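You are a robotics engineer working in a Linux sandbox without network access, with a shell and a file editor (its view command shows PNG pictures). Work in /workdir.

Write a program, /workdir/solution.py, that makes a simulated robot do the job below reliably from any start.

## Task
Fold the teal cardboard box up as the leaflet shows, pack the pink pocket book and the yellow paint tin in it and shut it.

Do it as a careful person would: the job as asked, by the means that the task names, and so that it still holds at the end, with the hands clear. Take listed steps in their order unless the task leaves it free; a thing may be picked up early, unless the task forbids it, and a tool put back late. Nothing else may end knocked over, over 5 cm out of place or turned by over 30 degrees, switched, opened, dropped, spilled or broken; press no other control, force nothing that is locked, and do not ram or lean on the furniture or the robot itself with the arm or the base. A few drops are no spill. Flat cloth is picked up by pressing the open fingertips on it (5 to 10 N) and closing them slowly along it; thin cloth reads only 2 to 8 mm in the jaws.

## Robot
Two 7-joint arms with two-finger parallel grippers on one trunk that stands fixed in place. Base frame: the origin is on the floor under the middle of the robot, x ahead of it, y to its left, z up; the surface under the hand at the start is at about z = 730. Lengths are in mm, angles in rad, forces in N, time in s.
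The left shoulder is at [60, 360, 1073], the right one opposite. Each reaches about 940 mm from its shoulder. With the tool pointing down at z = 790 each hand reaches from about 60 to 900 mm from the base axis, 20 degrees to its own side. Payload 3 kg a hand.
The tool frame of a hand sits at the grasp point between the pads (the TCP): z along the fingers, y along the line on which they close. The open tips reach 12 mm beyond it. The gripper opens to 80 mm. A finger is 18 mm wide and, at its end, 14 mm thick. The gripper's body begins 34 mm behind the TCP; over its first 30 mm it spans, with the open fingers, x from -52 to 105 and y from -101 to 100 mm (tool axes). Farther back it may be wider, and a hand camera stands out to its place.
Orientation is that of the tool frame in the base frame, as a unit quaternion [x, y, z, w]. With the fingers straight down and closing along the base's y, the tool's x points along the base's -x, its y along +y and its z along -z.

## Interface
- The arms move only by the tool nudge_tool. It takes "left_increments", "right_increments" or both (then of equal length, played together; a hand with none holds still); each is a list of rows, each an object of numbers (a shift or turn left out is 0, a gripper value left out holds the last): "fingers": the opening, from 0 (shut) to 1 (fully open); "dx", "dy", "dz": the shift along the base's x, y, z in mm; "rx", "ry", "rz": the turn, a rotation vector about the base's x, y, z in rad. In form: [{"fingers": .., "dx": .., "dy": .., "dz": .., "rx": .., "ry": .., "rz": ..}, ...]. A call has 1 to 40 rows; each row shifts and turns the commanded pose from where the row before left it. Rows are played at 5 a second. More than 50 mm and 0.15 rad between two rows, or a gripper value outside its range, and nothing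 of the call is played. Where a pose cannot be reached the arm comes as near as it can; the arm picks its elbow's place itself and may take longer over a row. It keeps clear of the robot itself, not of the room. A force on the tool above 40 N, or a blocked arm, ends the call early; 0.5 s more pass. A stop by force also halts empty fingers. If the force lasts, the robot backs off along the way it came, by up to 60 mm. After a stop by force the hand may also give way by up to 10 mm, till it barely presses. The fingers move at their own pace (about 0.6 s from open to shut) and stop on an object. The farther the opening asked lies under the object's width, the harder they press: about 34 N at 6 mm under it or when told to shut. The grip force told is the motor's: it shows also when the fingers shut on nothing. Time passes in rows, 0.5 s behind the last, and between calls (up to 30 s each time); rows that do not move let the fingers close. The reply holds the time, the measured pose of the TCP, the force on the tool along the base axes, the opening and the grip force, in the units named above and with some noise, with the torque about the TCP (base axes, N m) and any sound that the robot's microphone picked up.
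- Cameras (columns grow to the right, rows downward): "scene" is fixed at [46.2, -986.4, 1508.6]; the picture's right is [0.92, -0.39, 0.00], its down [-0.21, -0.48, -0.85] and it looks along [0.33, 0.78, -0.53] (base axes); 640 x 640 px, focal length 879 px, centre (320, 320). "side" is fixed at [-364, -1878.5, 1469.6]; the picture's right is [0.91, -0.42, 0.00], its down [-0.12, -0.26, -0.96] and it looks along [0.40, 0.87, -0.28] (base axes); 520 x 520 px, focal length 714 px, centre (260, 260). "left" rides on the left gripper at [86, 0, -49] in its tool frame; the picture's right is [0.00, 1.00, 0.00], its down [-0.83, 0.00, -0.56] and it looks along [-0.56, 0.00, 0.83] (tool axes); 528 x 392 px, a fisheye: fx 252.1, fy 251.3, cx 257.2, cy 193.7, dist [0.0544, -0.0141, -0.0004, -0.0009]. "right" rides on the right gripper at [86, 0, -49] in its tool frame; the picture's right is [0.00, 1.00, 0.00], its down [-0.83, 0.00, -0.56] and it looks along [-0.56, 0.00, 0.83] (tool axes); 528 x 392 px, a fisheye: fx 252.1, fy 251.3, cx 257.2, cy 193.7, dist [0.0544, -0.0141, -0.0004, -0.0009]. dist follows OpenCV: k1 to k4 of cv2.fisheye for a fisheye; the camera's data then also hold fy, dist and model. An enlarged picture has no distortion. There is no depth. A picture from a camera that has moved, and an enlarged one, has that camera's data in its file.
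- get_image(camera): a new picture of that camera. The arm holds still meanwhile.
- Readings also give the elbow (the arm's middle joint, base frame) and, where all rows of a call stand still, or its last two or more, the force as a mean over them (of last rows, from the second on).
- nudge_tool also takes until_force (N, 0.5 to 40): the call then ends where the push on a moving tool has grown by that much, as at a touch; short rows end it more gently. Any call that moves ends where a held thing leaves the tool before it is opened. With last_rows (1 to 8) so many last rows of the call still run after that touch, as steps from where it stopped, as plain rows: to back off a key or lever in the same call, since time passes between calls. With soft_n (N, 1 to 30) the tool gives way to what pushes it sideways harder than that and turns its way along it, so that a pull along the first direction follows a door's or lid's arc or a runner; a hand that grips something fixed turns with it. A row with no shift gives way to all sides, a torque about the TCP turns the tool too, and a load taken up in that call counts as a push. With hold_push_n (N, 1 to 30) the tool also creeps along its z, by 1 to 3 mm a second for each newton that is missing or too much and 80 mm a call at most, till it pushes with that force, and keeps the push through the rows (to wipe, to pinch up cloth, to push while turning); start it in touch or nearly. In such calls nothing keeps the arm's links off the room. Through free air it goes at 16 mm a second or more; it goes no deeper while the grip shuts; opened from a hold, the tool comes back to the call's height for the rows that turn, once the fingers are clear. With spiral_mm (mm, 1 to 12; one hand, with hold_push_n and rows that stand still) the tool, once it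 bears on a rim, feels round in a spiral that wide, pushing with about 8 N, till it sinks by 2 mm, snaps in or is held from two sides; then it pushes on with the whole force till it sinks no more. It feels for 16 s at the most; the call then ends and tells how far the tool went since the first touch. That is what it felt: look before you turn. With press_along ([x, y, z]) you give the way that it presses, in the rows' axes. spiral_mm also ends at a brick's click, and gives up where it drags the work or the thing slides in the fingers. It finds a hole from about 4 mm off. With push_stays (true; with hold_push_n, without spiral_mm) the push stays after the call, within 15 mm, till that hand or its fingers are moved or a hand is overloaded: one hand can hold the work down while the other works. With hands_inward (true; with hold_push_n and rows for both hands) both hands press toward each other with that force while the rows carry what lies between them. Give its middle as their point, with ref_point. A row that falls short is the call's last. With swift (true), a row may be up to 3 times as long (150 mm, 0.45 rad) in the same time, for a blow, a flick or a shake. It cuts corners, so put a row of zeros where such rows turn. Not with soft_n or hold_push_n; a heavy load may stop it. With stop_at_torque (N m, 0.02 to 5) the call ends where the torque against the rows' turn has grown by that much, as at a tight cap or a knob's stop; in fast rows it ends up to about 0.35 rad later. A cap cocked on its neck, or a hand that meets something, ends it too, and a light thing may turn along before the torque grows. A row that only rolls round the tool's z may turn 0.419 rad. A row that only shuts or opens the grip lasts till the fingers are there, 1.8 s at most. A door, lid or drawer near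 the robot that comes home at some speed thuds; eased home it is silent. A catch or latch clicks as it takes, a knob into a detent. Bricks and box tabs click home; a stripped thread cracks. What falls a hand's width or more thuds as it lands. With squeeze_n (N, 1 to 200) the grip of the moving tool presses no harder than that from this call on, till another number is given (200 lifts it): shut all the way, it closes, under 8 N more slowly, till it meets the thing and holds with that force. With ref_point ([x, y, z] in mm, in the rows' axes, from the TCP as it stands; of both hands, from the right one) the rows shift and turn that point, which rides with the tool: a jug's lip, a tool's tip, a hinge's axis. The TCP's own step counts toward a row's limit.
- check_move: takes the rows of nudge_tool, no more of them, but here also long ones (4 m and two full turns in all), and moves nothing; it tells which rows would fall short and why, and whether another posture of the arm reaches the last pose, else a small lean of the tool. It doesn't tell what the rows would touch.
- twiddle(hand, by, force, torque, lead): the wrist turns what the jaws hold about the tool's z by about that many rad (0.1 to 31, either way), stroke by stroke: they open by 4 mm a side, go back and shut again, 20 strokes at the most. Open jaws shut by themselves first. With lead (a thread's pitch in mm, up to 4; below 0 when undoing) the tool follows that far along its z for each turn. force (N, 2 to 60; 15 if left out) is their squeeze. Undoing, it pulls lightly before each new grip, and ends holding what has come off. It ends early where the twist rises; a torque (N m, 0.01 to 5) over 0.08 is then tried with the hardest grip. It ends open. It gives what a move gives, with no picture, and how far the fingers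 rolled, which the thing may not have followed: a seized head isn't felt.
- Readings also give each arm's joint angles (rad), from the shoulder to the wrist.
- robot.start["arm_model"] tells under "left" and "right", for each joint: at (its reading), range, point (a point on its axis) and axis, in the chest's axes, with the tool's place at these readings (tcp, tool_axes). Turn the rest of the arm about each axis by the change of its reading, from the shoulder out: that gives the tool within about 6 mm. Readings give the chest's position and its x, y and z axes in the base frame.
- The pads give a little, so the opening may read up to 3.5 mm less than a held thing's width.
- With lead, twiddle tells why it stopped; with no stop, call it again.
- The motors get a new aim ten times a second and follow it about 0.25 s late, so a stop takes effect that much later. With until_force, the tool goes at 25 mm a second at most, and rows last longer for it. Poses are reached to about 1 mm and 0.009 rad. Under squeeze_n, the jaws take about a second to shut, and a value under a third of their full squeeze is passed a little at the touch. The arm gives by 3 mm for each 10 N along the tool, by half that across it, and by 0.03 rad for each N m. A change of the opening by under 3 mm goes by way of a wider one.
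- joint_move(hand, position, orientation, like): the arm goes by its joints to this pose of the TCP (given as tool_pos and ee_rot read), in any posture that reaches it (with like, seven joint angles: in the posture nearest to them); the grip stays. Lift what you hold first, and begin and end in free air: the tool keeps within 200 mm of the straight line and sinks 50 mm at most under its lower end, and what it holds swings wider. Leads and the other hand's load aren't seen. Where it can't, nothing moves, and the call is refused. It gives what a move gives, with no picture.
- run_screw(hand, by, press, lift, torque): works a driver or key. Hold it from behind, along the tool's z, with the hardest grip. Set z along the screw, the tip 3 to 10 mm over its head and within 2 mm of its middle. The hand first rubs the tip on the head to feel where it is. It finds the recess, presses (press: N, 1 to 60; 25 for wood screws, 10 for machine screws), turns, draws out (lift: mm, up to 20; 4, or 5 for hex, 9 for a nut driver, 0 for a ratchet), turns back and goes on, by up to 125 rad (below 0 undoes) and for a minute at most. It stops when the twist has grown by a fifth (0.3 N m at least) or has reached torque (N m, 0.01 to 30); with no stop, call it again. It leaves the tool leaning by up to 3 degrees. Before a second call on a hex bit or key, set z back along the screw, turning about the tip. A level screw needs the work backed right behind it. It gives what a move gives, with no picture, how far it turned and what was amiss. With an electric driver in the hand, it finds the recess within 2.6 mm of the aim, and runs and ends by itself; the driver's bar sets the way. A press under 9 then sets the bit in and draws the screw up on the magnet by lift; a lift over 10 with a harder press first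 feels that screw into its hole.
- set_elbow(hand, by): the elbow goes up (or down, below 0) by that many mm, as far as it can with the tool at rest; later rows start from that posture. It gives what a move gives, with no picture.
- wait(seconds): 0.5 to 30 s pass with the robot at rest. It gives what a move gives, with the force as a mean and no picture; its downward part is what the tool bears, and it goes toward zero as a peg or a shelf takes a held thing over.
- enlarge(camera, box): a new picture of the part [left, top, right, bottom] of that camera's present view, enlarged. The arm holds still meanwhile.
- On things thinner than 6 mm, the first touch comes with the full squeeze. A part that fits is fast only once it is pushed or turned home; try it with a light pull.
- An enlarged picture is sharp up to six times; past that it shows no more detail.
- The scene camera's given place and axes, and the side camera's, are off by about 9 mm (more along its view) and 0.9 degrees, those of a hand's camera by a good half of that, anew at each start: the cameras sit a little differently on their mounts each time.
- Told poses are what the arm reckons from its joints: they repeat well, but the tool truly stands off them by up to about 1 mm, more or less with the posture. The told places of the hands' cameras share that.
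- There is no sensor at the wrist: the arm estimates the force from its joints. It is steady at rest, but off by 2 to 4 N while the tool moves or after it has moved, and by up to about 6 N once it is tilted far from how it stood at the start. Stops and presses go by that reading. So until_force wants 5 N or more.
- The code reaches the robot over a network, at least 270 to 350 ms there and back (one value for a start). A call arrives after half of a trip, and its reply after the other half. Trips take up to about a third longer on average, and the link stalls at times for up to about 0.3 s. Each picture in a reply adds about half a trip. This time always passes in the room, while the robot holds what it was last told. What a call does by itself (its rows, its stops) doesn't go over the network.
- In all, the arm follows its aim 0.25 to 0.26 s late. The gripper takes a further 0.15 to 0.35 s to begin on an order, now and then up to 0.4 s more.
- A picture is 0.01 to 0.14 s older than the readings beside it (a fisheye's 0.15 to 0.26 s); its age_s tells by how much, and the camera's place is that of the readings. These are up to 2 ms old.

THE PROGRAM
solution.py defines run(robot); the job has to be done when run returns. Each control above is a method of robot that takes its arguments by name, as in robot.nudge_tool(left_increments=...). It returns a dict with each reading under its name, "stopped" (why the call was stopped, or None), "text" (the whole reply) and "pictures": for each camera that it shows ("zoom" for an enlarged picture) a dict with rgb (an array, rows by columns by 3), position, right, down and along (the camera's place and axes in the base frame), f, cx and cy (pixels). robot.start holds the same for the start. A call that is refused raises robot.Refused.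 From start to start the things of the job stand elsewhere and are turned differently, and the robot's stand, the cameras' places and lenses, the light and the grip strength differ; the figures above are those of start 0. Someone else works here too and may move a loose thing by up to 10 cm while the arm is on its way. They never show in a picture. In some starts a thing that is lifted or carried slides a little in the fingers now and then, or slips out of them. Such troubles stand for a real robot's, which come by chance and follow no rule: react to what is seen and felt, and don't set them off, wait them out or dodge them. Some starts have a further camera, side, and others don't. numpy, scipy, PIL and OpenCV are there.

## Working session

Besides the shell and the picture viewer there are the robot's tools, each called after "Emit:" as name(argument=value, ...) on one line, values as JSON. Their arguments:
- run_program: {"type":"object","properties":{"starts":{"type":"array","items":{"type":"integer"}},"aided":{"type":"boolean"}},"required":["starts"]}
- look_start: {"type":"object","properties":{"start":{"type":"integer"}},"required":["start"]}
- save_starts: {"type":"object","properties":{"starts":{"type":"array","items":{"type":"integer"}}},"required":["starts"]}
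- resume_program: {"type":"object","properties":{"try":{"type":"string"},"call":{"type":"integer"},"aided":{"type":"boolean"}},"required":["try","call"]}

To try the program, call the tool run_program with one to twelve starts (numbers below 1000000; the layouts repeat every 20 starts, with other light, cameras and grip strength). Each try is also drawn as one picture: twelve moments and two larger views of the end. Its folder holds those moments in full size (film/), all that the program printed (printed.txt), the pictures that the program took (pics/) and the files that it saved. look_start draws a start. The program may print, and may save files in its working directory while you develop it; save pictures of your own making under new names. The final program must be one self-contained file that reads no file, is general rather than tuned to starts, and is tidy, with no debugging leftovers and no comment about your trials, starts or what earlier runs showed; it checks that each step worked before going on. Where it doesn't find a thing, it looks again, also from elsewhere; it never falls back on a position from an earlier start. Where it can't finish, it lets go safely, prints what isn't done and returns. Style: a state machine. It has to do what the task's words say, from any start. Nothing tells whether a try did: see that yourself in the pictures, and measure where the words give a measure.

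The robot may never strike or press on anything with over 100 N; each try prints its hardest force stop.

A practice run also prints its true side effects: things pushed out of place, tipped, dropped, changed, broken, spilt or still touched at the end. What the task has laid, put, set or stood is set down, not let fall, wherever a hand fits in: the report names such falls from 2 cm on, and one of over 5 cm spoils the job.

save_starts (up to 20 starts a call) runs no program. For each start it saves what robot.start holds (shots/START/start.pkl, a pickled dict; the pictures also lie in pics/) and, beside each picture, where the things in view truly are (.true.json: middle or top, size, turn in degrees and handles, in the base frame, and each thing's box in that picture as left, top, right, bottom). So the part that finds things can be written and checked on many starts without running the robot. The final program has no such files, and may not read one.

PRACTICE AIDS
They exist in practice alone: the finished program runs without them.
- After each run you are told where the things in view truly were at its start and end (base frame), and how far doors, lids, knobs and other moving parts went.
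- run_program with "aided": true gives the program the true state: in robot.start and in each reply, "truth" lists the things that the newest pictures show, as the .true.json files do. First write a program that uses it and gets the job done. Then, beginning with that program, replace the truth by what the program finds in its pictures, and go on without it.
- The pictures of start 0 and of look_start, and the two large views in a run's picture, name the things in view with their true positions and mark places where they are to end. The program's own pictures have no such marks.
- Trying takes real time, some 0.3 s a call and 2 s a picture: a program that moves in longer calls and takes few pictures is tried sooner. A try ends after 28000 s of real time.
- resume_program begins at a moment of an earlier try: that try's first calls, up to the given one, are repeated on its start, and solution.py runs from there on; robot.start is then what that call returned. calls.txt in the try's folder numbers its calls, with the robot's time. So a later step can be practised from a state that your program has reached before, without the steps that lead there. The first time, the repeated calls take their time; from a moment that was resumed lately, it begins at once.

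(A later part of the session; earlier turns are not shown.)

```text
truly, at the end (base frame, mm): teal cardboard box middle [358.0, -54.0, 731.0], turned 1.0 degrees; pink pocket book middle [359.0, -83.0, 743.0], turned -179.0 degrees; teal cardboard box inside top [358.0, -53.0, 733.0], turned 1.0 degrees; yellow paint tin middle [355.0, -10.0, 742.0], turned 1.0 degrees; teal cardboard box right front ear middle [412.0, -127.0, 756.0], turned to 89.6 degrees (shut 90.0, open 0.0); box leaflet middle [657.0, 141.0, 863.0], turned -76.0 degrees; teal cardboard box wall top middle [360.0, -128.0, 780.0], turned to 88.0 degrees (shut 90.0, open 0.0); teal cardboard box right lid wing middle [434.0, -48.0, 760.0], turned to 93.6 degrees (shut 90.0, open 0.0); teal cardboard box right side middle [440.0, -52.0, 756.0], turned to 89.5 degrees (shut 90.0, open 0.0); teal cardboard box front wall middle [360.0, -131.0, 756.0], turned to 89.4 degrees (shut 90.0, open 0.0); teal cardboard box lid flap middle [360.0, -119.0, 757.0], turned to 86.1 degrees (shut 90.0, open 0.0); teal cardboard box inner wall middle [360.0, -124.0, 756.0], turned to 91.1 degrees (shut 90.0, open 0.0); teal cardboard box lid middle [358.0, -47.0, 778.0], turned to 93.6 degrees (shut 90.0, open 0.0); teal cardboard box right back ear middle [411.0, 20.0, 756.0], turned to 89.4 degrees (shut 90.0, open 0.0); teal cardboard box back wall middle [356.0, 23.0, 756.0], turned to 87.4 degrees (shut 90.0, open 0.0); teal cardboard box left front ear middle [307.0, -129.0, 756.0], turned to 89.6 degrees (shut 90.0, open 0.0)
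truly, parts that move: teal cardboard box right side turns from 90 (shut) to 0 (open) degrees: -0 at the start, -0 to 144.9 on the way, 89.5 at the end; teal cardboard box right back ear turns from 90 (shut) to 0 (open) degrees: 0 at the start, -19.9 to 90 on the way, 89.4 at the end; teal cardboard box lid flap turns from 90 (shut) to 0 (open) degrees: 0 at the start, 0 to 134.7 on the way, 86.1 at the end; teal cardboard box right front ear turns from 90 (shut) to 0 (open) degrees: -0 at the start, -19.6 to 91.9 on the way, 89.6 at the end; teal cardboard box right lid wing turns from 90 (shut) to 0 (open) degrees: 0 at the start, 0 to 158.7 on the way, 93.6 at the end; teal cardboard box back wall turns from 90 (shut) to 0 (open) degrees: -0 at the start, -0.6 to 90.5 on the way, 87.4 at the end; teal cardboard box lid turns from 90 (shut) to 0 (open) degrees: 0 at the start, -1 to 93.6 on the way, 93.6 at the end; teal cardboard box front wall turns from 90 (shut) to 0 (open) degrees: -0 at the start, -0.1 to 90.5 on the way, 89.4 at the end
Could not fold a side wall up: the box seems to have moved. Looking again.
The box is folded, packed and shut.

start 1006: the program ran to its end; ended at 742 s after 302 calls; force stops 0; side effects: none; picture: runs/084_start1006/film.png
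truly, at the start (base frame, mm): teal cardboard box middle [429.0, -12.0, 731.0], turned 5.0 degrees; pink pocket book middle [390.0, 406.0, 740.0], turned 140.0 degrees; teal cardboard box inside top [429.0, -10.0, 733.0], turned 5.0 degrees; yellow paint tin middle [521.0, 395.0, 739.0], turned -83.0 degrees; teal cardboard box lid flap middle [404.0, 274.0, 731.0], turned to 0.0 degrees (shut 90.0, open 0.0); teal cardboard box front wall middle [438.0, -113.0, 731.0], turned to -0.0 degrees (shut 90.0, open 0.0); teal cardboard box left side middle [324.0, -21.0, 731.0], turned to -0.0 degrees (shut 90.0, open 0.0); teal cardboard box wall top middle [440.0, -140.0, 731.0], turned to -0.0 degrees (shut 90.0, open 0.0); teal cardboard box left front ear middle [333.0, -124.0, 731.0], turned to -0.0 degrees (shut 90.0, open 0.0); teal cardboard box back wall middle [420.0, 88.0, 731.0], turned to -0.0 degrees (shut 90.0, open 0.0); teal cardboard box right side middle [534.0, -3.0, 731.0], turned to -0.0 degrees (shut 90.0, open 0.0); teal cardboard box inner wall middle [443.0, -167.0, 731.0], turned to 0.0 degrees (shut 90.0, open 0.0); teal cardboard box right front ear middle [543.0, -105.0, 731.0], turned to -0.0 degrees (shut 90.0, open 0.0); teal cardboard box left back ear middle [315.0, 78.0, 731.0], turned to 0.0 degrees (shut 90.0, open 0.0); teal cardboard box right lid wing middle [506.0, 195.0, 731.0], turned to 0.0 degrees (shut 90.0, open 0.0); teal cardboard box right back ear middle [525.0, 97.0, 731.0], turned to 0.0 degrees (shut 90.0, open 0.0)
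truly, at the end (base frame, mm): teal cardboard box middle [364.0, -58.0, 731.0], turned 0.0 degrees; pink pocket book middle [365.0, -84.0, 743.0], turned -179.0 degrees; teal cardboard box inside top [364.0, -56.0, 733.0], turned 0.0 degrees; yellow paint tin middle [367.0, -11.0, 742.0], turned -180.0 degrees; teal cardboard box wall top middle [364.0, -131.0, 780.0], turned to 86.6 degrees (shut 90.0, open 0.0); teal cardboard box right side middle [445.0, -57.0, 756.0], turned to 89.5 degrees (shut 90.0, open 0.0); teal cardboard box right lid wing middle [440.0, -53.0, 760.0], turned to 93.0 degrees (shut 90.0, open 0.0); teal cardboard box front wall middle [364.0, -134.0, 756.0], turned to 89.4 degrees (shut 90.0, open 0.0); teal cardboard box inner wall middle [364.0, -127.0, 756.0], turned to 92.5 degrees (shut 90.0, open 0.0); teal cardboard box lid flap middle [364.0, -123.0, 757.0], turned to 85.9 degrees (shut 90.0, open 0.0); teal cardboard box lid middle [363.0, -51.0, 778.0], turned to 93.8 degrees (shut 90.0, open 0.0); teal cardboard box right back ear middle [418.0, 16.0, 756.0], turned to 89.4 degrees (shut 90.0, open 0.0); teal cardboard box back wall middle [363.0, 20.0, 756.0], turned to 87.5 degrees (shut 90.0, open 0.0); teal cardboard box left front ear middle [311.0, -131.0, 756.0], turned to 89.6 degrees (shut 90.0, open 0.0); box leaflet middle [724.0, 101.0, 863.0], turned -90.0 degrees; teal cardboard box left back ear middle [309.0, 16.0, 756.0], turned to 89.4 degrees (shut 90.0, open 0.0)
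truly, parts that move: teal cardboard box lid flap turns from 90 (shut) to 0 (open) degrees: 0 at the start, 0 to 133 on the way, 85.9 at the end; teal cardboard box front wall turns from 90 (shut) to 0 (open) degrees: -0 at the start, -0 to 90.5 on the way, 89.4 at the end; teal cardboard box left side turns from 90 (shut) to 0 (open) degrees: -0 at the start, -0 to 143.7 on the way, 89.5 at the end; teal cardboard box wall top turns from 90 (shut) to 0 (open) degrees: -0 at the start, -0 to 98 on the way, 86.6 at the end; teal cardboard box left front ear turns from 90 (shut) to 0 (open) degrees: -0 at the start, -16.5 to 90.2 on the way, 89.6 at the end; teal cardboard box back wall turns from 90 (shut) to 0 (open) degrees: -0 at the start, -0.2 to 90.5 on the way, 87.5 at the end; teal cardboard box right side turns from 90 (shut) to 0 (open) degrees: -0 at the start, -0 to 144.3 on the way, 89.5 at the end; teal cardboard box inner wall turns from 90 (shut) to 0 (open) degrees: 0 at the start, -0.7 to 108.7 on the way, 92.5 at the end
Could not shut the lid: the box seems to have moved. Looking again.
The box is folded, packed and shut.

start 1002: the program ran to its end; ended at 804 s after 322 calls; force stops 0; side effects: none; picture: runs/084_start1002/film.png
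truly, at the start (base frame, mm): teal cardboard box middle [547.0, 41.0, 731.0], turned 148.0 degrees; pink pocket book middle [461.0, 437.0, 740.0], turned 124.0 degrees; teal cardboard box inside top [546.0, 39.0, 733.0], turned 148.0 degrees; yellow paint tin middle [500.0, 274.0, 739.0], turned 35.0 degrees; teal cardboard box back wall middle [493.0, -44.0, 731.0], turned to -0.0 degrees (shut 90.0, open 0.0); teal cardboard box left side middle [636.0, -16.0, 731.0], turned to -0.0 degrees (shut 90.0, open 0.0); teal cardboard box left back ear middle [582.0, -101.0, 731.0], turned to 0.0 degrees (shut 90.0, open 0.0); teal cardboard box front wall middle [601.0, 126.0, 731.0], turned to -0.0 degrees (shut 90.0, open 0.0); teal cardboard box right side middle [458.0, 97.0, 731.0], turned to 0.0 degrees (shut 90.0, open 0.0); teal cardboard box right back ear middle [404.0, 13.0, 731.0], turned to 0.0 degrees (shut 90.0, open 0.0); teal cardboard box left front ear middle [691.0, 70.0, 731.0], turned to -0.0 degrees (shut 90.0, open 0.0); teal cardboard box lid middle [442.0, -125.0, 731.0], turned to 0.0 degrees (shut 90.0, open 0.0); teal cardboard box wall top middle [616.0, 149.0, 731.0], turned to -0.0 degrees (shut 90.0, open 0.0); teal cardboard box left lid wing middle [521.0, -179.0, 731.0], turned to 0.0 degrees (shut 90.0, open 0.0); teal cardboard box inner wall middle [631.0, 171.0, 731.0], turned to 0.0 degrees (shut 90.0, open 0.0); teal cardboard box right front ear middle [513.0, 184.0, 731.0], turned to -0.0 degrees (shut 90.0, open 0.0)
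truly, at the end (base frame, mm): teal cardboard box middle [491.0, 56.0, 731.0], turned -180.0 degrees; pink pocket book middle [489.0, 87.0, 743.0], turned -180.0 degrees; teal cardboard box inside top [491.0, 55.0, 733.0], turned -180.0 degrees; yellow paint tin middle [492.0, 14.0, 742.0], turned 0.0 degrees; teal cardboard box wall top middle [490.0, 130.0, 780.0], turned to 85.1 degrees (shut 90.0, open 0.0); teal cardboard box front wall middle [490.0, 133.0, 756.0], turned to 89.4 degrees (shut 90.0, open 0.0); teal cardboard box inner wall middle [490.0, 126.0, 756.0], turned to 94.0 degrees (shut 90.0, open 0.0); teal cardboard box lid flap middle [490.0, 123.0, 753.0], turned to 87.5 degrees (shut 90.0, open 0.0); teal cardboard box lid middle [491.0, 51.0, 776.0], turned to 92.7 degrees (shut 90.0, open 0.0); teal cardboard box right front ear middle [438.0, 129.0, 756.0], turned to 89.6 degrees (shut 90.0, open 0.0); teal cardboard box left front ear middle [543.0, 130.0, 756.0], turned to 89.6 degrees (shut 90.0, open 0.0); teal cardboard box left lid wing middle [566.0, 54.0, 758.0], turned to 93.7 degrees (shut 90.0, open 0.0); teal cardboard box right lid wing middle [414.0, 53.0, 758.0], turned to 91.5 degrees (shut 90.0, open 0.0); teal cardboard box right side middle [409.0, 56.0, 756.0], turned to 89.5 degrees (shut 90.0, open 0.0); teal cardboard box left side middle [572.0, 57.0, 756.0], turned to 89.5 degrees (shut 90.0, open 0.0); teal cardboard box back wall middle [491.0, -20.0, 756.0], turned to 90.0 degrees (shut 90.0, open 0.0)
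truly, parts that move: teal cardboard box back wall turns from 90 (shut) to 0 (open) degrees: -0 at the start, -0.3 to 90.5 on the way, 90 at the end; teal cardboard box left side turns from 90 (shut) to 0 (open) degrees: -0 at the start, -0 to 143.6 on the way, 89.5 at the end; teal cardboard box left back ear turns from 90 (shut) to 0 (open) degrees: 0 at the start, -16.5 to 90 on the way, 89.6 at the end; teal cardboard box front wall turns from 90 (shut) to 0 (open) degrees: -0 at the start, -0 to 90.5 on the way, 89.4 at the end; teal cardboard box right side turns from 90 (shut) to 0 (open) degrees: 0 at the start, 0 to 143.5 on the way, 89.5 at the end; teal cardboard box right back ear turns from 90 (shut) to 0 (open) degrees: 0 at the start, -16.3 to 90 on the way, 89.6 at the end; teal cardboard box left front ear turns from 90 (shut) to 0 (open) degrees: -0 at the start, -16.2 to 90.3 on the way, 89.6 at the end; teal cardboard box lid turns from 90 (shut) to 0 (open) degrees: 0 at the start, -0.9 to 92.7 on the way, 92.7 at the end
The box is folded, packed and shut.

start 1018: the program ran to its end; ended at 805 s after 322 calls; force stops 0; side effects: none; picture: runs/084_start1018/film.png
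truly, at the start (base frame, mm): teal cardboard box middle [411.0, -2.0, 731.0], turned 20.0 degrees; pink pocket book middle [339.0, 469.0, 740.0], turned -156.0 degrees; teal cardboard box inside top [410.0, 0.0, 733.0], turned 20.0 degrees; yellow paint tin middle [547.0, 434.0, 739.0], turned 108.0 degrees; box leaflet middle [712.0, 35.0, 863.0], turned -82.0 degrees; teal cardboard box right side middle [511.0, 34.0, 731.0], turned to -0.0 degrees (shut 90.0, open 0.0); teal cardboard box right front ear middle [545.0, -63.0, 731.0], turned to -0.0 degrees (shut 90.0, open 0.0); teal cardboard box right back ear middle [477.0, 128.0, 731.0], turned to 0.0 degrees (shut 90.0, open 0.0); teal cardboard box front wall middle [445.0, -97.0, 731.0], turned to -0.0 degrees (shut 90.0, open 0.0); teal cardboard box wall top middle [454.0, -122.0, 731.0], turned to -0.0 degrees (shut 90.0, open 0.0); teal cardboard box inner wall middle [463.0, -148.0, 731.0], turned to 0.0 degrees (shut 90.0, open 0.0); teal cardboard box back wall middle [377.0, 93.0, 731.0], turned to -0.0 degrees (shut 90.0, open 0.0); teal cardboard box lid flap middle [315.0, 269.0, 731.0], turned to 0.0 degrees (shut 90.0, open 0.0); teal cardboard box right lid wing middle [434.0, 218.0, 731.0], turned to 0.0 degrees (shut 90.0, open 0.0); teal cardboard box lid middle [345.0, 183.0, 731.0], turned to 0.0 degrees (shut 90.0, open 0.0); teal cardboard box left side middle [311.0, -37.0, 731.0], turned to 0.0 degrees (shut 90.0, open 0.0)
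truly, at the end (base frame, mm): teal cardboard box middle [377.0, -55.0, 731.0], turned 0.0 degrees; pink pocket book middle [376.0, -85.0, 743.0], turned 179.0 degrees; teal cardboard box inside top [377.0, -53.0, 733.0], turned 0.0 degrees; yellow paint tin middle [375.0, -11.0, 742.0], turned 180.0 degrees; teal cardboard box right front ear middle [428.0, -129.0, 756.0], turned to 89.6 degrees (shut 90.0, open 0.0); teal cardboard box wall top middle [376.0, -128.0, 780.0], turned to 88.3 degrees (shut 90.0, open 0.0); teal cardboard box right side middle [458.0, -55.0, 756.0], turned to 89.5 degrees (shut 90.0, open 0.0); teal cardboard box right lid wing middle [452.0, -51.0, 759.0], turned to 93.6 degrees (shut 90.0, open 0.0); teal cardboard box front wall middle [376.0, -132.0, 756.0], turned to 89.4 degrees (shut 90.0, open 0.0); teal cardboard box inner wall middle [376.0, -125.0, 756.0], turned to 90.8 degrees (shut 90.0, open 0.0); teal cardboard box lid flap middle [376.0, -120.0, 756.0], turned to 85.9 degrees (shut 90.0, open 0.0); teal cardboard box lid middle [377.0, -48.0, 777.0], turned to 93.9 degrees (shut 90.0, open 0.0); teal cardboard box right back ear middle [432.0, 18.0, 756.0], turned to 89.4 degrees (shut 90.0, open 0.0); teal cardboard box left front ear middle [323.0, -128.0, 756.0], turned to 89.6 degrees (shut 90.0, open 0.0); teal cardboard box back wall middle [377.0, 23.0, 756.0], turned to 87.8 degrees (shut 90.0, open 0.0); box leaflet middle [712.0, 35.0, 863.0], turned -82.0 degrees
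truly, parts that move: teal cardboard box right side turns from 90 (shut) to 0 (open) degrees: -0 at the start, -0 to 145.6 on the way, 89.5 at the end; teal cardboard box right front ear turns from 90 (shut) to 0 (open) degrees: -0 at the start, -21.2 to 90 on the way, 89.6 at the end; teal cardboard box right back ear turns from 90 (shut) to 0 (open) degrees: 0 at the start, -21.6 to 90.1 on the way, 89.4 at the end; teal cardboard box front wall turns from 90 (shut) to 0 (open) degrees: -0 at the start, -0 to 90.5 on the way, 89.4 at the end; teal cardboard box wall top turns from 90 (shut) to 0 (open) degrees: -0 at the start, -0 to 97.8 on the way, 88.3 at the end; teal cardboard box inner wall turns from 90 (shut) to 0 (open) degrees: 0 at the start, -0.6 to 107.1 on the way, 90.8 at the end; teal cardboard box back wall turns from 90 (shut) to 0 (open) degrees: -0 at the start, -0.6 to 90.6 on the way, 87.8 at the end; teal cardboard box lid flap turns from 90 (shut) to 0 (open) degrees: 0 at the start, 0 to 134.4 on the way, 85.9 at the end
The box is folded, packed and shut.

start 1000: the program ran to its end; ended at 757 s after 305 calls; force stops 0; side effects: none; picture: runs/084_start1000/film.png
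truly, at the start (base frame, mm): teal cardboard box middle [433.0, -8.0, 731.0], turned -170.0 degrees; pink pocket book middle [385.0, 450.0, 740.0], turned -47.0 degrees; teal cardboard box inside top [433.0, -9.0, 733.0], turned -170.0 degrees; yellow paint tin middle [508.0, 322.0, 739.0], turned 170.0 degrees; box leaflet middle [696.0, 101.0, 863.0], turned -89.0 degrees; teal cardboard box left back ear middle [554.0, -88.0, 731.0], turned to 0.0 degrees (shut 90.0, open 0.0); teal cardboard box left side middle [537.0, 11.0, 731.0], turned to -0.0 degrees (shut 90.0, open 0.0); teal cardboard box left lid wing middle [562.0, -187.0, 731.0], turned to 0.0 degrees (shut 90.0, open 0.0); teal cardboard box left front ear middle [519.0, 112.0, 731.0], turned to -0.0 degrees (shut 90.0, open 0.0); teal cardboard box back wall middle [451.0, -107.0, 731.0], turned to -0.0 degrees (shut 90.0, open 0.0); brown sample album middle [629.0, -412.0, 1096.0], turned -90.0 degrees; teal cardboard box lid middle [467.0, -201.0, 731.0], turned to 0.0 degrees (shut 90.0, open 0.0); teal cardboard box front wall middle [416.0, 92.0, 731.0], turned to -0.0 degrees (shut 90.0, open 0.0); teal cardboard box wall top middle [411.0, 119.0, 731.0], turned to -0.0 degrees (shut 90.0, open 0.0); black sample album middle [627.0, -453.0, 1083.0], turned -90.0 degrees; teal cardboard box inner wall middle [406.0, 145.0, 731.0], turned to 0.0 degrees (shut 90.0, open 0.0)
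truly, at the end (base frame, mm): teal cardboard box middle [374.0, 57.0, 731.0], turned -180.0 degrees; pink pocket book middle [374.0, 85.0, 743.0], turned 0.0 degrees; teal cardboard box inside top [374.0, 55.0, 733.0], turned -180.0 degrees; yellow paint tin middle [374.0, 11.0, 742.0], turned 180.0 degrees; teal cardboard box left front ear middle [426.0, 130.0, 756.0], turned to 89.6 degrees (shut 90.0, open 0.0); teal cardboard box wall top middle [374.0, 130.0, 780.0], turned to 88.9 degrees (shut 90.0, open 0.0); teal cardboard box left side middle [456.0, 57.0, 756.0], turned to 89.5 degrees (shut 90.0, open 0.0); teal cardboard box left lid wing middle [450.0, 54.0, 758.0], turned to 93.3 degrees (shut 90.0, open 0.0); teal cardboard box front wall middle [374.0, 134.0, 756.0], turned to 89.4 degrees (shut 90.0, open 0.0); teal cardboard box inner wall middle [374.0, 127.0, 756.0], turned to 90.3 degrees (shut 90.0, open 0.0); teal cardboard box lid flap middle [374.0, 123.0, 753.0], turned to 87.5 degrees (shut 90.0, open 0.0); teal cardboard box lid middle [374.0, 52.0, 776.0], turned to 92.7 degrees (shut 90.0, open 0.0); teal cardboard box left back ear middle [429.0, -16.0, 756.0], turned to 89.6 degrees (shut 90.0, open 0.0); box leaflet middle [696.0, 101.0, 863.0], turned -89.0 degrees; teal cardboard box right front ear middle [321.0, 130.0, 756.0], turned to 89.6 degrees (shut 90.0, open 0.0); teal cardboard box back wall middle [374.0, -20.0, 756.0], turned to 90.0 degrees (shut 90.0, open 0.0)
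truly, parts that move: teal cardboard box left back ear turns from 90 (shut) to 0 (open) degrees: 0 at the start, -18.1 to 90.1 on the way, 89.6 at the end; teal cardboard box left side turns from 90 (shut) to 0 (open) degrees: -0 at the start, -0 to 144.2 on the way, 89.5 at the end; teal cardboard box left lid wing turns from 90 (shut) to 0 (open) degrees: 0 at the start, 0 to 158.3 on the way, 93.3 at the end; teal cardboard box left front ear turns from 90 (shut) to 0 (open) degrees: -0 at the start, -17.8 to 90 on the way, 89.6 at the end; teal cardboard box back wall turns from 90 (shut) to 0 (open) degrees: -0 at the start, -0.2 to 90.5 on the way, 90 at the end; teal cardboard box lid turns from 90 (shut) to 0 (open) degrees: 0 at the start, -1 to 92.7 on the way, 92.7 at the end; teal cardboard box front wall turns from 90 (shut) to 0 (open) degrees: -0 at the start, -0 to 90.5 on the way, 89.4 at the end; teal cardboard box wall top turns from 90 (shut) to 0 (open) degrees: -0 at the start, -0 to 97.7 on the way, 88.9 at the end
The box is folded, packed and shut.

start 1001: the program ran to its end; ended at 837 s after 346 calls; force stops 1, the hardest at 40 N; side effects: none; picture: runs/084_start1001/film.png
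truly, at the start (base frame, mm): teal cardboard box middle [443.0, -55.0, 731.0], turned 10.0 degrees; pink pocket book middle [558.0, 314.0, 740.0], turned -97.0 degrees; teal cardboard box inside top [443.0, -53.0, 733.0], turned 10.0 degrees; yellow paint tin middle [429.0, 437.0, 739.0], turned -118.0 degrees; teal cardboard box lid flap middle [393.0, 228.0, 731.0], turned to 0.0 degrees (shut 90.0, open 0.0); box leaflet middle [827.0, 147.0, 863.0], turned -101.0 degrees; teal cardboard box right side middle [547.0, -36.0, 731.0], turned to -0.0 degrees (shut 90.0, open 0.0); teal cardboard box lid middle [409.0, 139.0, 731.0], turned to 0.0 degrees (shut 90.0, open 0.0); teal cardboard box right lid wing middle [502.0, 158.0, 731.0], turned to 0.0 degrees (shut 90.0, open 0.0); teal cardboard box right front ear middle [565.0, -137.0, 731.0], turned to -0.0 degrees (shut 90.0, open 0.0); teal cardboard box left lid wing middle [314.0, 125.0, 731.0], turned to 0.0 degrees (shut 90.0, open 0.0); teal cardboard box right back ear middle [529.0, 63.0, 731.0], turned to 0.0 degrees (shut 90.0, open 0.0); teal cardboard box back wall middle [425.0, 45.0, 731.0], turned to -0.0 degrees (shut 90.0, open 0.0); teal cardboard box front wall middle [461.0, -154.0, 731.0], turned to -0.0 degrees (shut 90.0, open 0.0); teal cardboard box wall top middle [466.0, -181.0, 731.0], turned to -0.0 degrees (shut 90.0, open 0.0); teal cardboard box inner wall middle [470.0, -207.0, 731.0], turned to 0.0 degrees (shut 90.0, open 0.0)
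truly, at the end (base frame, mm): teal cardboard box middle [458.0, -54.0, 731.0], turned 0.0 degrees; pink pocket book middle [459.0, -82.0, 743.0], turned 180.0 degrees; teal cardboard box inside top [458.0, -52.0, 733.0], turned 0.0 degrees; teal cardboard box wall top middle [458.0, -128.0, 780.0], turned to 86.3 degrees (shut 90.0, open 0.0); teal cardboard box right front ear middle [510.0, -128.0, 756.0], turned to 89.6 degrees (shut 90.0, open 0.0); teal cardboard box front wall middle [458.0, -131.0, 756.0], turned to 89.4 degrees (shut 90.0, open 0.0); teal cardboard box inner wall middle [458.0, -124.0, 756.0], turned to 92.8 degrees (shut 90.0, open 0.0); teal cardboard box lid flap middle [458.0, -119.0, 756.0], turned to 85.8 degrees (shut 90.0, open 0.0); teal cardboard box lid middle [458.0, -47.0, 778.0], turned to 93.9 degrees (shut 90.0, open 0.0); teal cardboard box left front ear middle [405.0, -127.0, 756.0], turned to 89.6 degrees (shut 90.0, open 0.0); teal cardboard box right lid wing middle [534.0, -50.0, 759.0], turned to 93.8 degrees (shut 90.0, open 0.0); teal cardboard box right side middle [540.0, -55.0, 756.0], turned to 89.5 degrees (shut 90.0, open 0.0); teal cardboard box back wall middle [459.0, 24.0, 756.0], turned to 87.5 degrees (shut 90.0, open 0.0); teal cardboard box right back ear middle [514.0, 19.0, 756.0], turned to 89.4 degrees (shut 90.0, open 0.0); teal cardboard box left lid wing middle [382.0, -49.0, 759.0], turned to 91.1 degrees (shut 90.0, open 0.0); teal cardboard box left side middle [377.0, -53.0, 756.0], turned to 89.5 degrees (shut 90.0, open 0.0)
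truly, parts that move: teal cardboard box lid flap turns from 90 (shut) to 0 (open) degrees: 0 at the start, 0 to 131.9 on the way, 85.8 at the end; teal cardboard box right side turns from 90 (shut) to 0 (open) degrees: -0 at the start, -0 to 143.3 on the way, 89.5 at the end; teal cardboard box lid turns from 90 (shut) to 0 (open) degrees: 0 at the start, -0.9 to 93.9 on the way, 93.9 at the end; teal cardboard box right lid wing turns from 90 (shut) to 0 (open) degrees: 0 at the start, 0 to 159.2 on the way, 93.8 at the end; teal cardboard box right front ear turns from 90 (shut) to 0 (open) degrees: -0 at the start, -15 to 92.9 on the way, 89.6 at the end; teal cardboard box left lid wing turns from 90 (shut) to 0 (open) degrees: 0 at the start, 0 to 157.7 on the way, 91.1 at the end; teal cardboard box right back ear turns from 90 (shut) to 0 (open) degrees: 0 at the start, -15.9 to 90 on the way, 89.4 at the end; teal cardboard box back wall turns from 90 (shut) to 0 (open) degrees: -0 at the start, -0.2 to 90.5 on the way, 87.5 at the end
Could not carry the pocket book: it slipped out of the fingers. Looking again.
The box is folded, packed and shut.

start 1019: the program ran to its end; ended at 892 s after 357 calls; force stops 0; side effects: none; picture: runs/084_start1019/film.png
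truly, at the start (base frame, mm): teal cardboard box middle [581.0, 10.0, 731.0], turned -173.0 degrees; pink pocket book middle [504.0, 386.0, 740.0], turned -94.0 degrees; teal cardboard box inside top [581.0, 9.0, 733.0], turned -173.0 degrees; yellow paint tin middle [446.0, 254.0, 739.0], turned 91.0 degrees; teal cardboard box right back ear middle [488.0, -102.0, 731.0], turned to 0.0 degrees (shut 90.0, open 0.0); teal cardboard box right side middle [476.0, -2.0, 731.0], turned to -0.0 degrees (shut 90.0, open 0.0); teal cardboard box back wall middle [593.0, -90.0, 731.0], turned to -0.0 degrees (shut 90.0, open 0.0); teal cardboard box right lid wing middle [510.0, -199.0, 731.0], turned to 0.0 degrees (shut 90.0, open 0.0); teal cardboard box right front ear middle [464.0, 100.0, 731.0], turned to -0.0 degrees (shut 90.0, open 0.0); teal cardboard box lid middle [604.0, -185.0, 731.0], turned to 0.0 degrees (shut 90.0, open 0.0); teal cardboard box front wall middle [569.0, 110.0, 731.0], turned to -0.0 degrees (shut 90.0, open 0.0); teal cardboard box left back ear middle [698.0, -77.0, 731.0], turned to 0.0 degrees (shut 90.0, open 0.0); teal cardboard box wall top middle [566.0, 138.0, 731.0], turned to -0.0 degrees (shut 90.0, open 0.0); teal cardboard box left side middle [686.0, 23.0, 731.0], turned to -0.0 degrees (shut 90.0, open 0.0); teal cardboard box inner wall middle [563.0, 164.0, 731.0], turned to 0.0 degrees (shut 90.0, open 0.0); teal cardboard box left lid wing middle [699.0, -176.0, 731.0], turned to 0.0 degrees (shut 90.0, open 0.0)
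truly, at the end (base frame, mm): teal cardboard box middle [490.0, 56.0, 731.0], turned -180.0 degrees; pink pocket book middle [496.0, 84.0, 743.0], turned 180.0 degrees; teal cardboard box inside top [490.0, 54.0, 733.0], turned -180.0 degrees; yellow paint tin middle [497.0, 11.0, 742.0], turned 0.0 degrees; teal cardboard box wall top middle [490.0, 130.0, 780.0], turned to 86.6 degrees (shut 90.0, open 0.0); teal cardboard box front wall middle [490.0, 133.0, 756.0], turned to 89.4 degrees (shut 90.0, open 0.0); teal cardboard box inner wall middle [490.0, 126.0, 756.0], turned to 92.5 degrees (shut 90.0, open 0.0); teal cardboard box lid flap middle [490.0, 121.0, 756.0], turned to 85.8 degrees (shut 90.0, open 0.0); teal cardboard box lid middle [491.0, 49.0, 778.0], turned to 93.9 degrees (shut 90.0, open 0.0); teal cardboard box left front ear middle [543.0, 130.0, 756.0], turned to 89.6 degrees (shut 90.0, open 0.0); teal cardboard box right front ear middle [438.0, 129.0, 756.0], turned to 89.6 degrees (shut 90.0, open 0.0); teal cardboard box left lid wing middle [566.0, 52.0, 759.0], turned to 94.1 degrees (shut 90.0, open 0.0); teal cardboard box right lid wing middle [414.0, 51.0, 759.0], turned to 91.4 degrees (shut 90.0, open 0.0); teal cardboard box left side middle [572.0, 56.0, 756.0], turned to 89.5 degrees (shut 90.0, open 0.0); teal cardboard box back wall middle [491.0, -22.0, 756.0], turned to 87.5 degrees (shut 90.0, open 0.0); teal cardboard box right side middle [409.0, 56.0, 756.0], turned to 89.5 degrees (shut 90.0, open 0.0)
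truly, parts that move: teal cardboard box right back ear turns from 90 (shut) to 0 (open) degrees: 0 at the start, -14.7 to 90.1 on the way, 89.4 at the end; teal cardboard box right side turns from 90 (shut) to 0 (open) degrees: -0 at the start, -0 to 143.1 on the way, 89.5 at the end; teal cardboard box back wall turns from 90 (shut) to 0 (open) degrees: -0 at the start, -0.2 to 90.5 on the way, 87.5 at the end; teal cardboard box right lid wing turns from 90 (shut) to 0 (open) degrees: 0 at the start, -0.1 to 156.2 on the way, 91.4 at the end; teal cardboard box right front ear turns from 90 (shut) to 0 (open) degrees: -0 at the start, -14.4 to 91.3 on the way, 89.6 at the end; teal cardboard box lid turns from 90 (shut) to 0 (open) degrees: 0 at the start, -1 to 93.9 on the way, 93.9 at the end; teal cardboard box front wall turns from 90 (shut) to 0 (open) degrees: -0 at the start, -0.1 to 90.5 on the way, 89.4 at the end; teal cardboard box left back ear turns from 90 (shut) to 0 (open) degrees: 0 at the start, -13 to 90.1 on the way, 89.4 at the end
Could not carry the pocket book: it slipped out of the fingers. Looking again.
The box is folded, packed and shut.

start 1008: the program ran to its end; ended at 768 s after 313 calls; force stops 0; side effects: none; picture: runs/084_start1008/film.png
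truly, at the start (base frame, mm): teal cardboard box middle [478.0, -91.0, 731.0], turned -5.0 degrees; pink pocket book middle [467.0, 407.0, 740.0], turned -69.0 degrees; teal cardboard box inside top [478.0, -89.0, 733.0], turned -5.0 degrees; yellow paint tin middle [599.0, 356.0, 739.0], turned 105.0 degrees; teal cardboard box back wall middle [488.0, 10.0, 731.0], turned to -0.0 degrees (shut 90.0, open 0.0); teal cardboard box right side middle [583.0, -101.0, 731.0], turned to -0.0 degrees (shut 90.0, open 0.0); teal cardboard box left side middle [373.0, -81.0, 731.0], turned to -0.0 degrees (shut 90.0, open 0.0); teal cardboard box right back ear middle [593.0, -1.0, 731.0], turned to 0.0 degrees (shut 90.0, open 0.0); teal cardboard box left back ear middle [383.0, 19.0, 731.0], turned to 0.0 degrees (shut 90.0, open 0.0); teal cardboard box front wall middle [468.0, -191.0, 731.0], turned to -0.0 degrees (shut 90.0, open 0.0); teal cardboard box wall top middle [466.0, -218.0, 731.0], turned to -0.0 degrees (shut 90.0, open 0.0); teal cardboard box lid middle [497.0, 105.0, 731.0], turned to 0.0 degrees (shut 90.0, open 0.0); teal cardboard box right front ear middle [573.0, -203.0, 731.0], turned to -0.0 degrees (shut 90.0, open 0.0); teal cardboard box left front ear middle [363.0, -183.0, 731.0], turned to -0.0 degrees (shut 90.0, open 0.0); teal cardboard box inner wall middle [463.0, -245.0, 731.0], turned to 0.0 degrees (shut 90.0, open 0.0); teal cardboard box right lid wing middle [592.0, 99.0, 731.0], turned to 0.0 degrees (shut 90.0, open 0.0)
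truly, at the end (base frame, mm): teal cardboard box middle [460.0, -55.0, 731.0], turned 1.0 degrees; pink pocket book middle [462.0, -84.0, 743.0], turned 1.0 degrees; teal cardboard box inside top [460.0, -53.0, 733.0], turned 1.0 degrees; yellow paint tin middle [459.0, -12.0, 742.0], turned -179.0 degrees; teal cardboard box wall top middle [461.0, -128.0, 780.0], turned to 86.7 degrees (shut 90.0, open 0.0); teal cardboard box right front ear middle [514.0, -127.0, 756.0], turned to 89.6 degrees (shut 90.0, open 0.0); teal cardboard box front wall middle [461.0, -131.0, 756.0], turned to 89.4 degrees (shut 90.0, open 0.0); teal cardboard box inner wall middle [461.0, -124.0, 756.0], turned to 92.5 degrees (shut 90.0, open 0.0); teal cardboard box lid flap middle [461.0, -120.0, 755.0], turned to 86.1 degrees (shut 90.0, open 0.0); teal cardboard box lid middle [460.0, -48.0, 777.0], turned to 93.8 degrees (shut 90.0, open 0.0); teal cardboard box left front ear middle [409.0, -129.0, 756.0], turned to 89.6 degrees (shut 90.0, open 0.0); teal cardboard box right lid wing middle [536.0, -49.0, 759.0], turned to 93.2 degrees (shut 90.0, open 0.0); teal cardboard box right side middle [542.0, -53.0, 756.0], turned to 89.5 degrees (shut 90.0, open 0.0); teal cardboard box back wall middle [459.0, 23.0, 756.0], turned to 88.0 degrees (shut 90.0, open 0.0); teal cardboard box right back ear middle [513.0, 20.0, 756.0], turned to 89.4 degrees (shut 90.0, open 0.0); teal cardboard box left lid wing middle [384.0, -52.0, 759.0], turned to 91.8 degrees (shut 90.0, open 0.0)
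truly, parts that move: teal cardboard box back wall turns from 90 (shut) to 0 (open) degrees: -0 at the start, -0.2 to 90.5 on the way, 88 at the end; teal cardboard box right side turns from 90 (shut) to 0 (open) degrees: -0 at the start, -0 to 144.2 on the way, 89.5 at the end; teal cardboard box left side turns from 90 (shut) to 0 (open) degrees: -0 at the start, -0 to 142.8 on the way, 89.5 at the end; teal cardboard box right back ear turns from 90 (shut) to 0 (open) degrees: 0 at the start, -18 to 90.1 on the way, 89.4 at the end; teal cardboard box left back ear turns from 90 (shut) to 0 (open) degrees: 0 at the start, -14 to 90.1 on the way, 89.4 at the end; teal cardboard box front wall turns from 90 (shut) to 0 (open) degrees: -0 at the start, -0 to 90.5 on the way, 89.4 at the end; teal cardboard box wall top turns from 90 (shut) to 0 (open) degrees: -0 at the start, -0 to 98 on the way, 86.7 at the end; teal cardboard box lid turns from 90 (shut) to 0 (open) degrees: 0 at the start, -1 to 93.8 on the way, 93.8 at the end
The box is folded, packed and shut.
```

```bash
cd /workdir && md5sum solution.py && ls runs/084_start1001 && ls runs/084_start1001/pics | grep png | tail -40 && cat runs/084_start1001/printed.txt | tail -30
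```

```text
87442cda94b4db275960f386ba54ac37  solution.py
calls.txt
film
film.png
pics
printed.txt
solution.py
240_right.png
241_left.png
254_right.png
255_left.png
257_right.png
258_left.png
270_right.png
271_left.png
275_right.png
276_left.png
288_right.png
289_left.png
294_right.png
295_left.png
301_right.png
302_left.png
307_left.png
309_left.png
317_right.png
318_left.png
322_left.png
324_left.png
329_right.png
330_left.png
337_left.png
339_left.png
341_left.png
346_left.png
348_left.png
354_left.png
356_left.png
361_right.png
362_left.png
366_left.png
370_right.png
371_left.png
375_right.png
376_left.png
394_right.png
395_left.png
Could not carry the pocket book: it slipped out of the fingers. Looking again.
The box is folded, packed and shut.
```

View /workdir/runs/084_start1001/film.png

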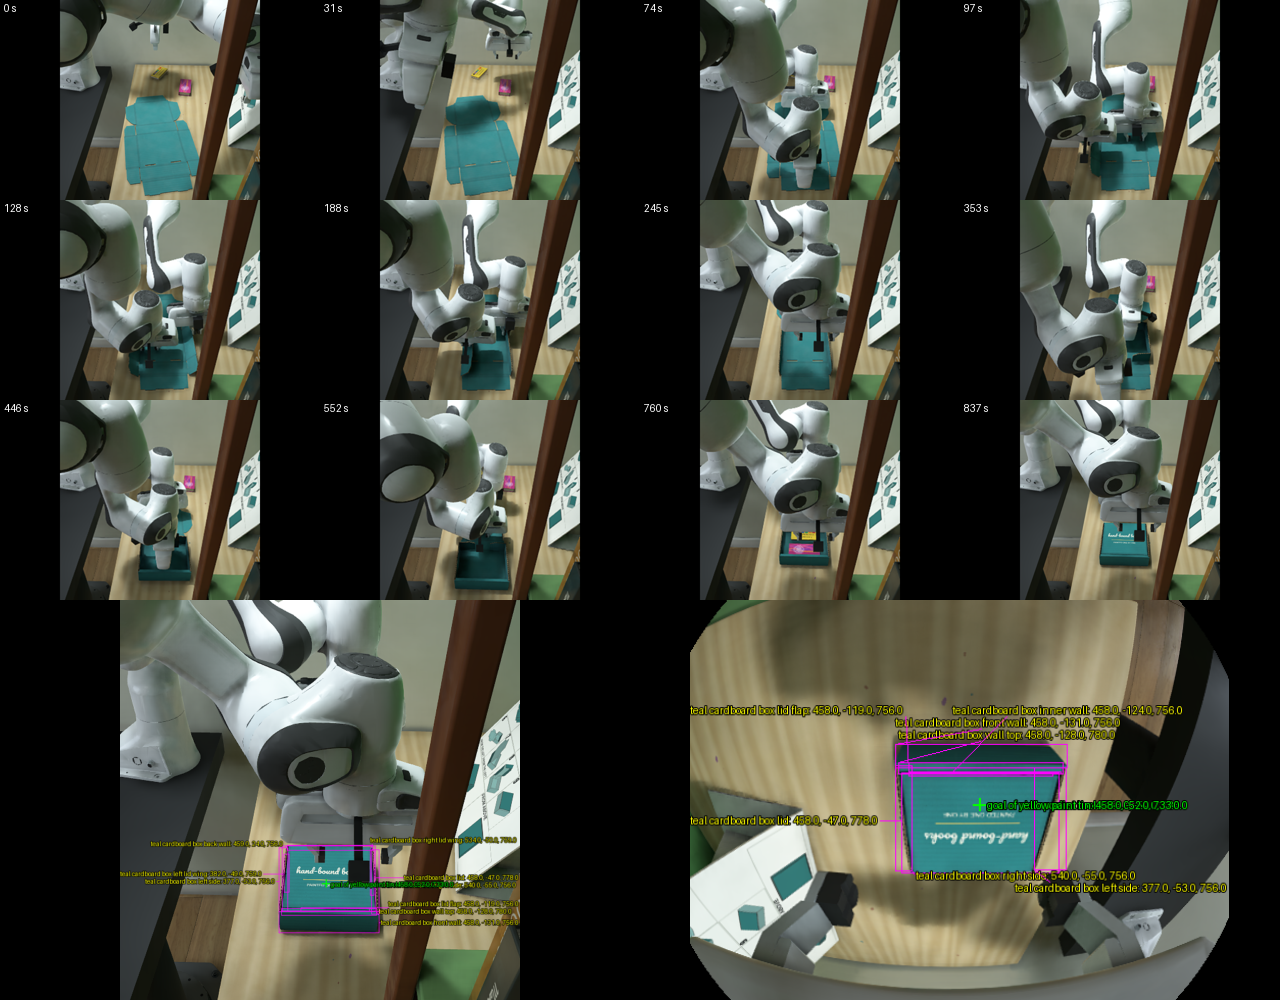

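```bash
cd /workdir && ls runs/084_start1001/film && wc -l solution.py && ls; ls *.png | head -50
```

```text
00_0s.png
01_31s.png
02_74s.png
03_97s.png
04_128s.png
05_188s.png
06_245s.png
07_353s.png
08_446s.png
09_552s.png
10_760s.png
11_837s.png
1450 solution.py
b.sh
bak
bench.py
build.py
c.sh
clear.py
dev.py
ed.py
elb.py
f.sh
gaps.py
kin.py
l.sh
last.sh
m.sh
mg.py
mk.sh
ml.py
mm.sh
mock.py
mont.py
off.py
opt.py
opts.py
p
pics
runs
s.sh
shots
solution.py
src
start0
sw.sh
sw2.py
swivel.py
swlib.py
tmpls: cannot access '*.png': No such file or directory
```

```bash
cd /workdir && wc -l p/*.py && sed -n 1,80p p/a_head.py
```

```text
   48 p/a_head.py
  115 p/b_box.py
  157 p/c_view.py
  126 p/d_room.py
  209 p/e_arms.py
  230 p/f_fold.py
  123 p/g_pack.py
  442 p/h_job.py
 1450 total
"""Fold the teal mailer box, pack the pocket book and the paint tin in it, and shut it.

Lengths are in mm and angles in degrees. The box frame has its origin on the table under the
middle of the box's floor, x away from the robot, y toward the lid and z up. It is mirrored when
the lid lies to the robot's right, so one description of each step serves both cases. FRONT is
the hand on the front wall's side and BACK the hand on the lid's side.
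"""
import re
from collections import Counter, namedtuple
from contextlib import suppress
from enum import Enum

import cv2
import numpy as np
from scipy.ndimage import map_coordinates
from scipy.optimize import least_squares
from scipy.spatial.distance import cdist
from scipy.spatial.transform import Rotation

X, Y, Z = np.eye(3)
NEAR, FAR = -1, 1
FRONT, BACK = -1, 1
RIGHT, LEFT = -1, 1
TABLE_Z = 730.0
CARD = 3.0


def vec(*numbers):
    return np.array(numbers, float)


def cos(angle):
    return np.cos(np.radians(angle))


def sin(angle):
    return np.sin(np.radians(angle))


def wrap(angle, period=360):
    return (angle + period / 2) % period - period / 2


def turn(axis, angle):
    """Matrix of a turn about a unit axis."""
    return cv2.Rodrigues(np.radians(angle) * vec(*axis))[0]
```

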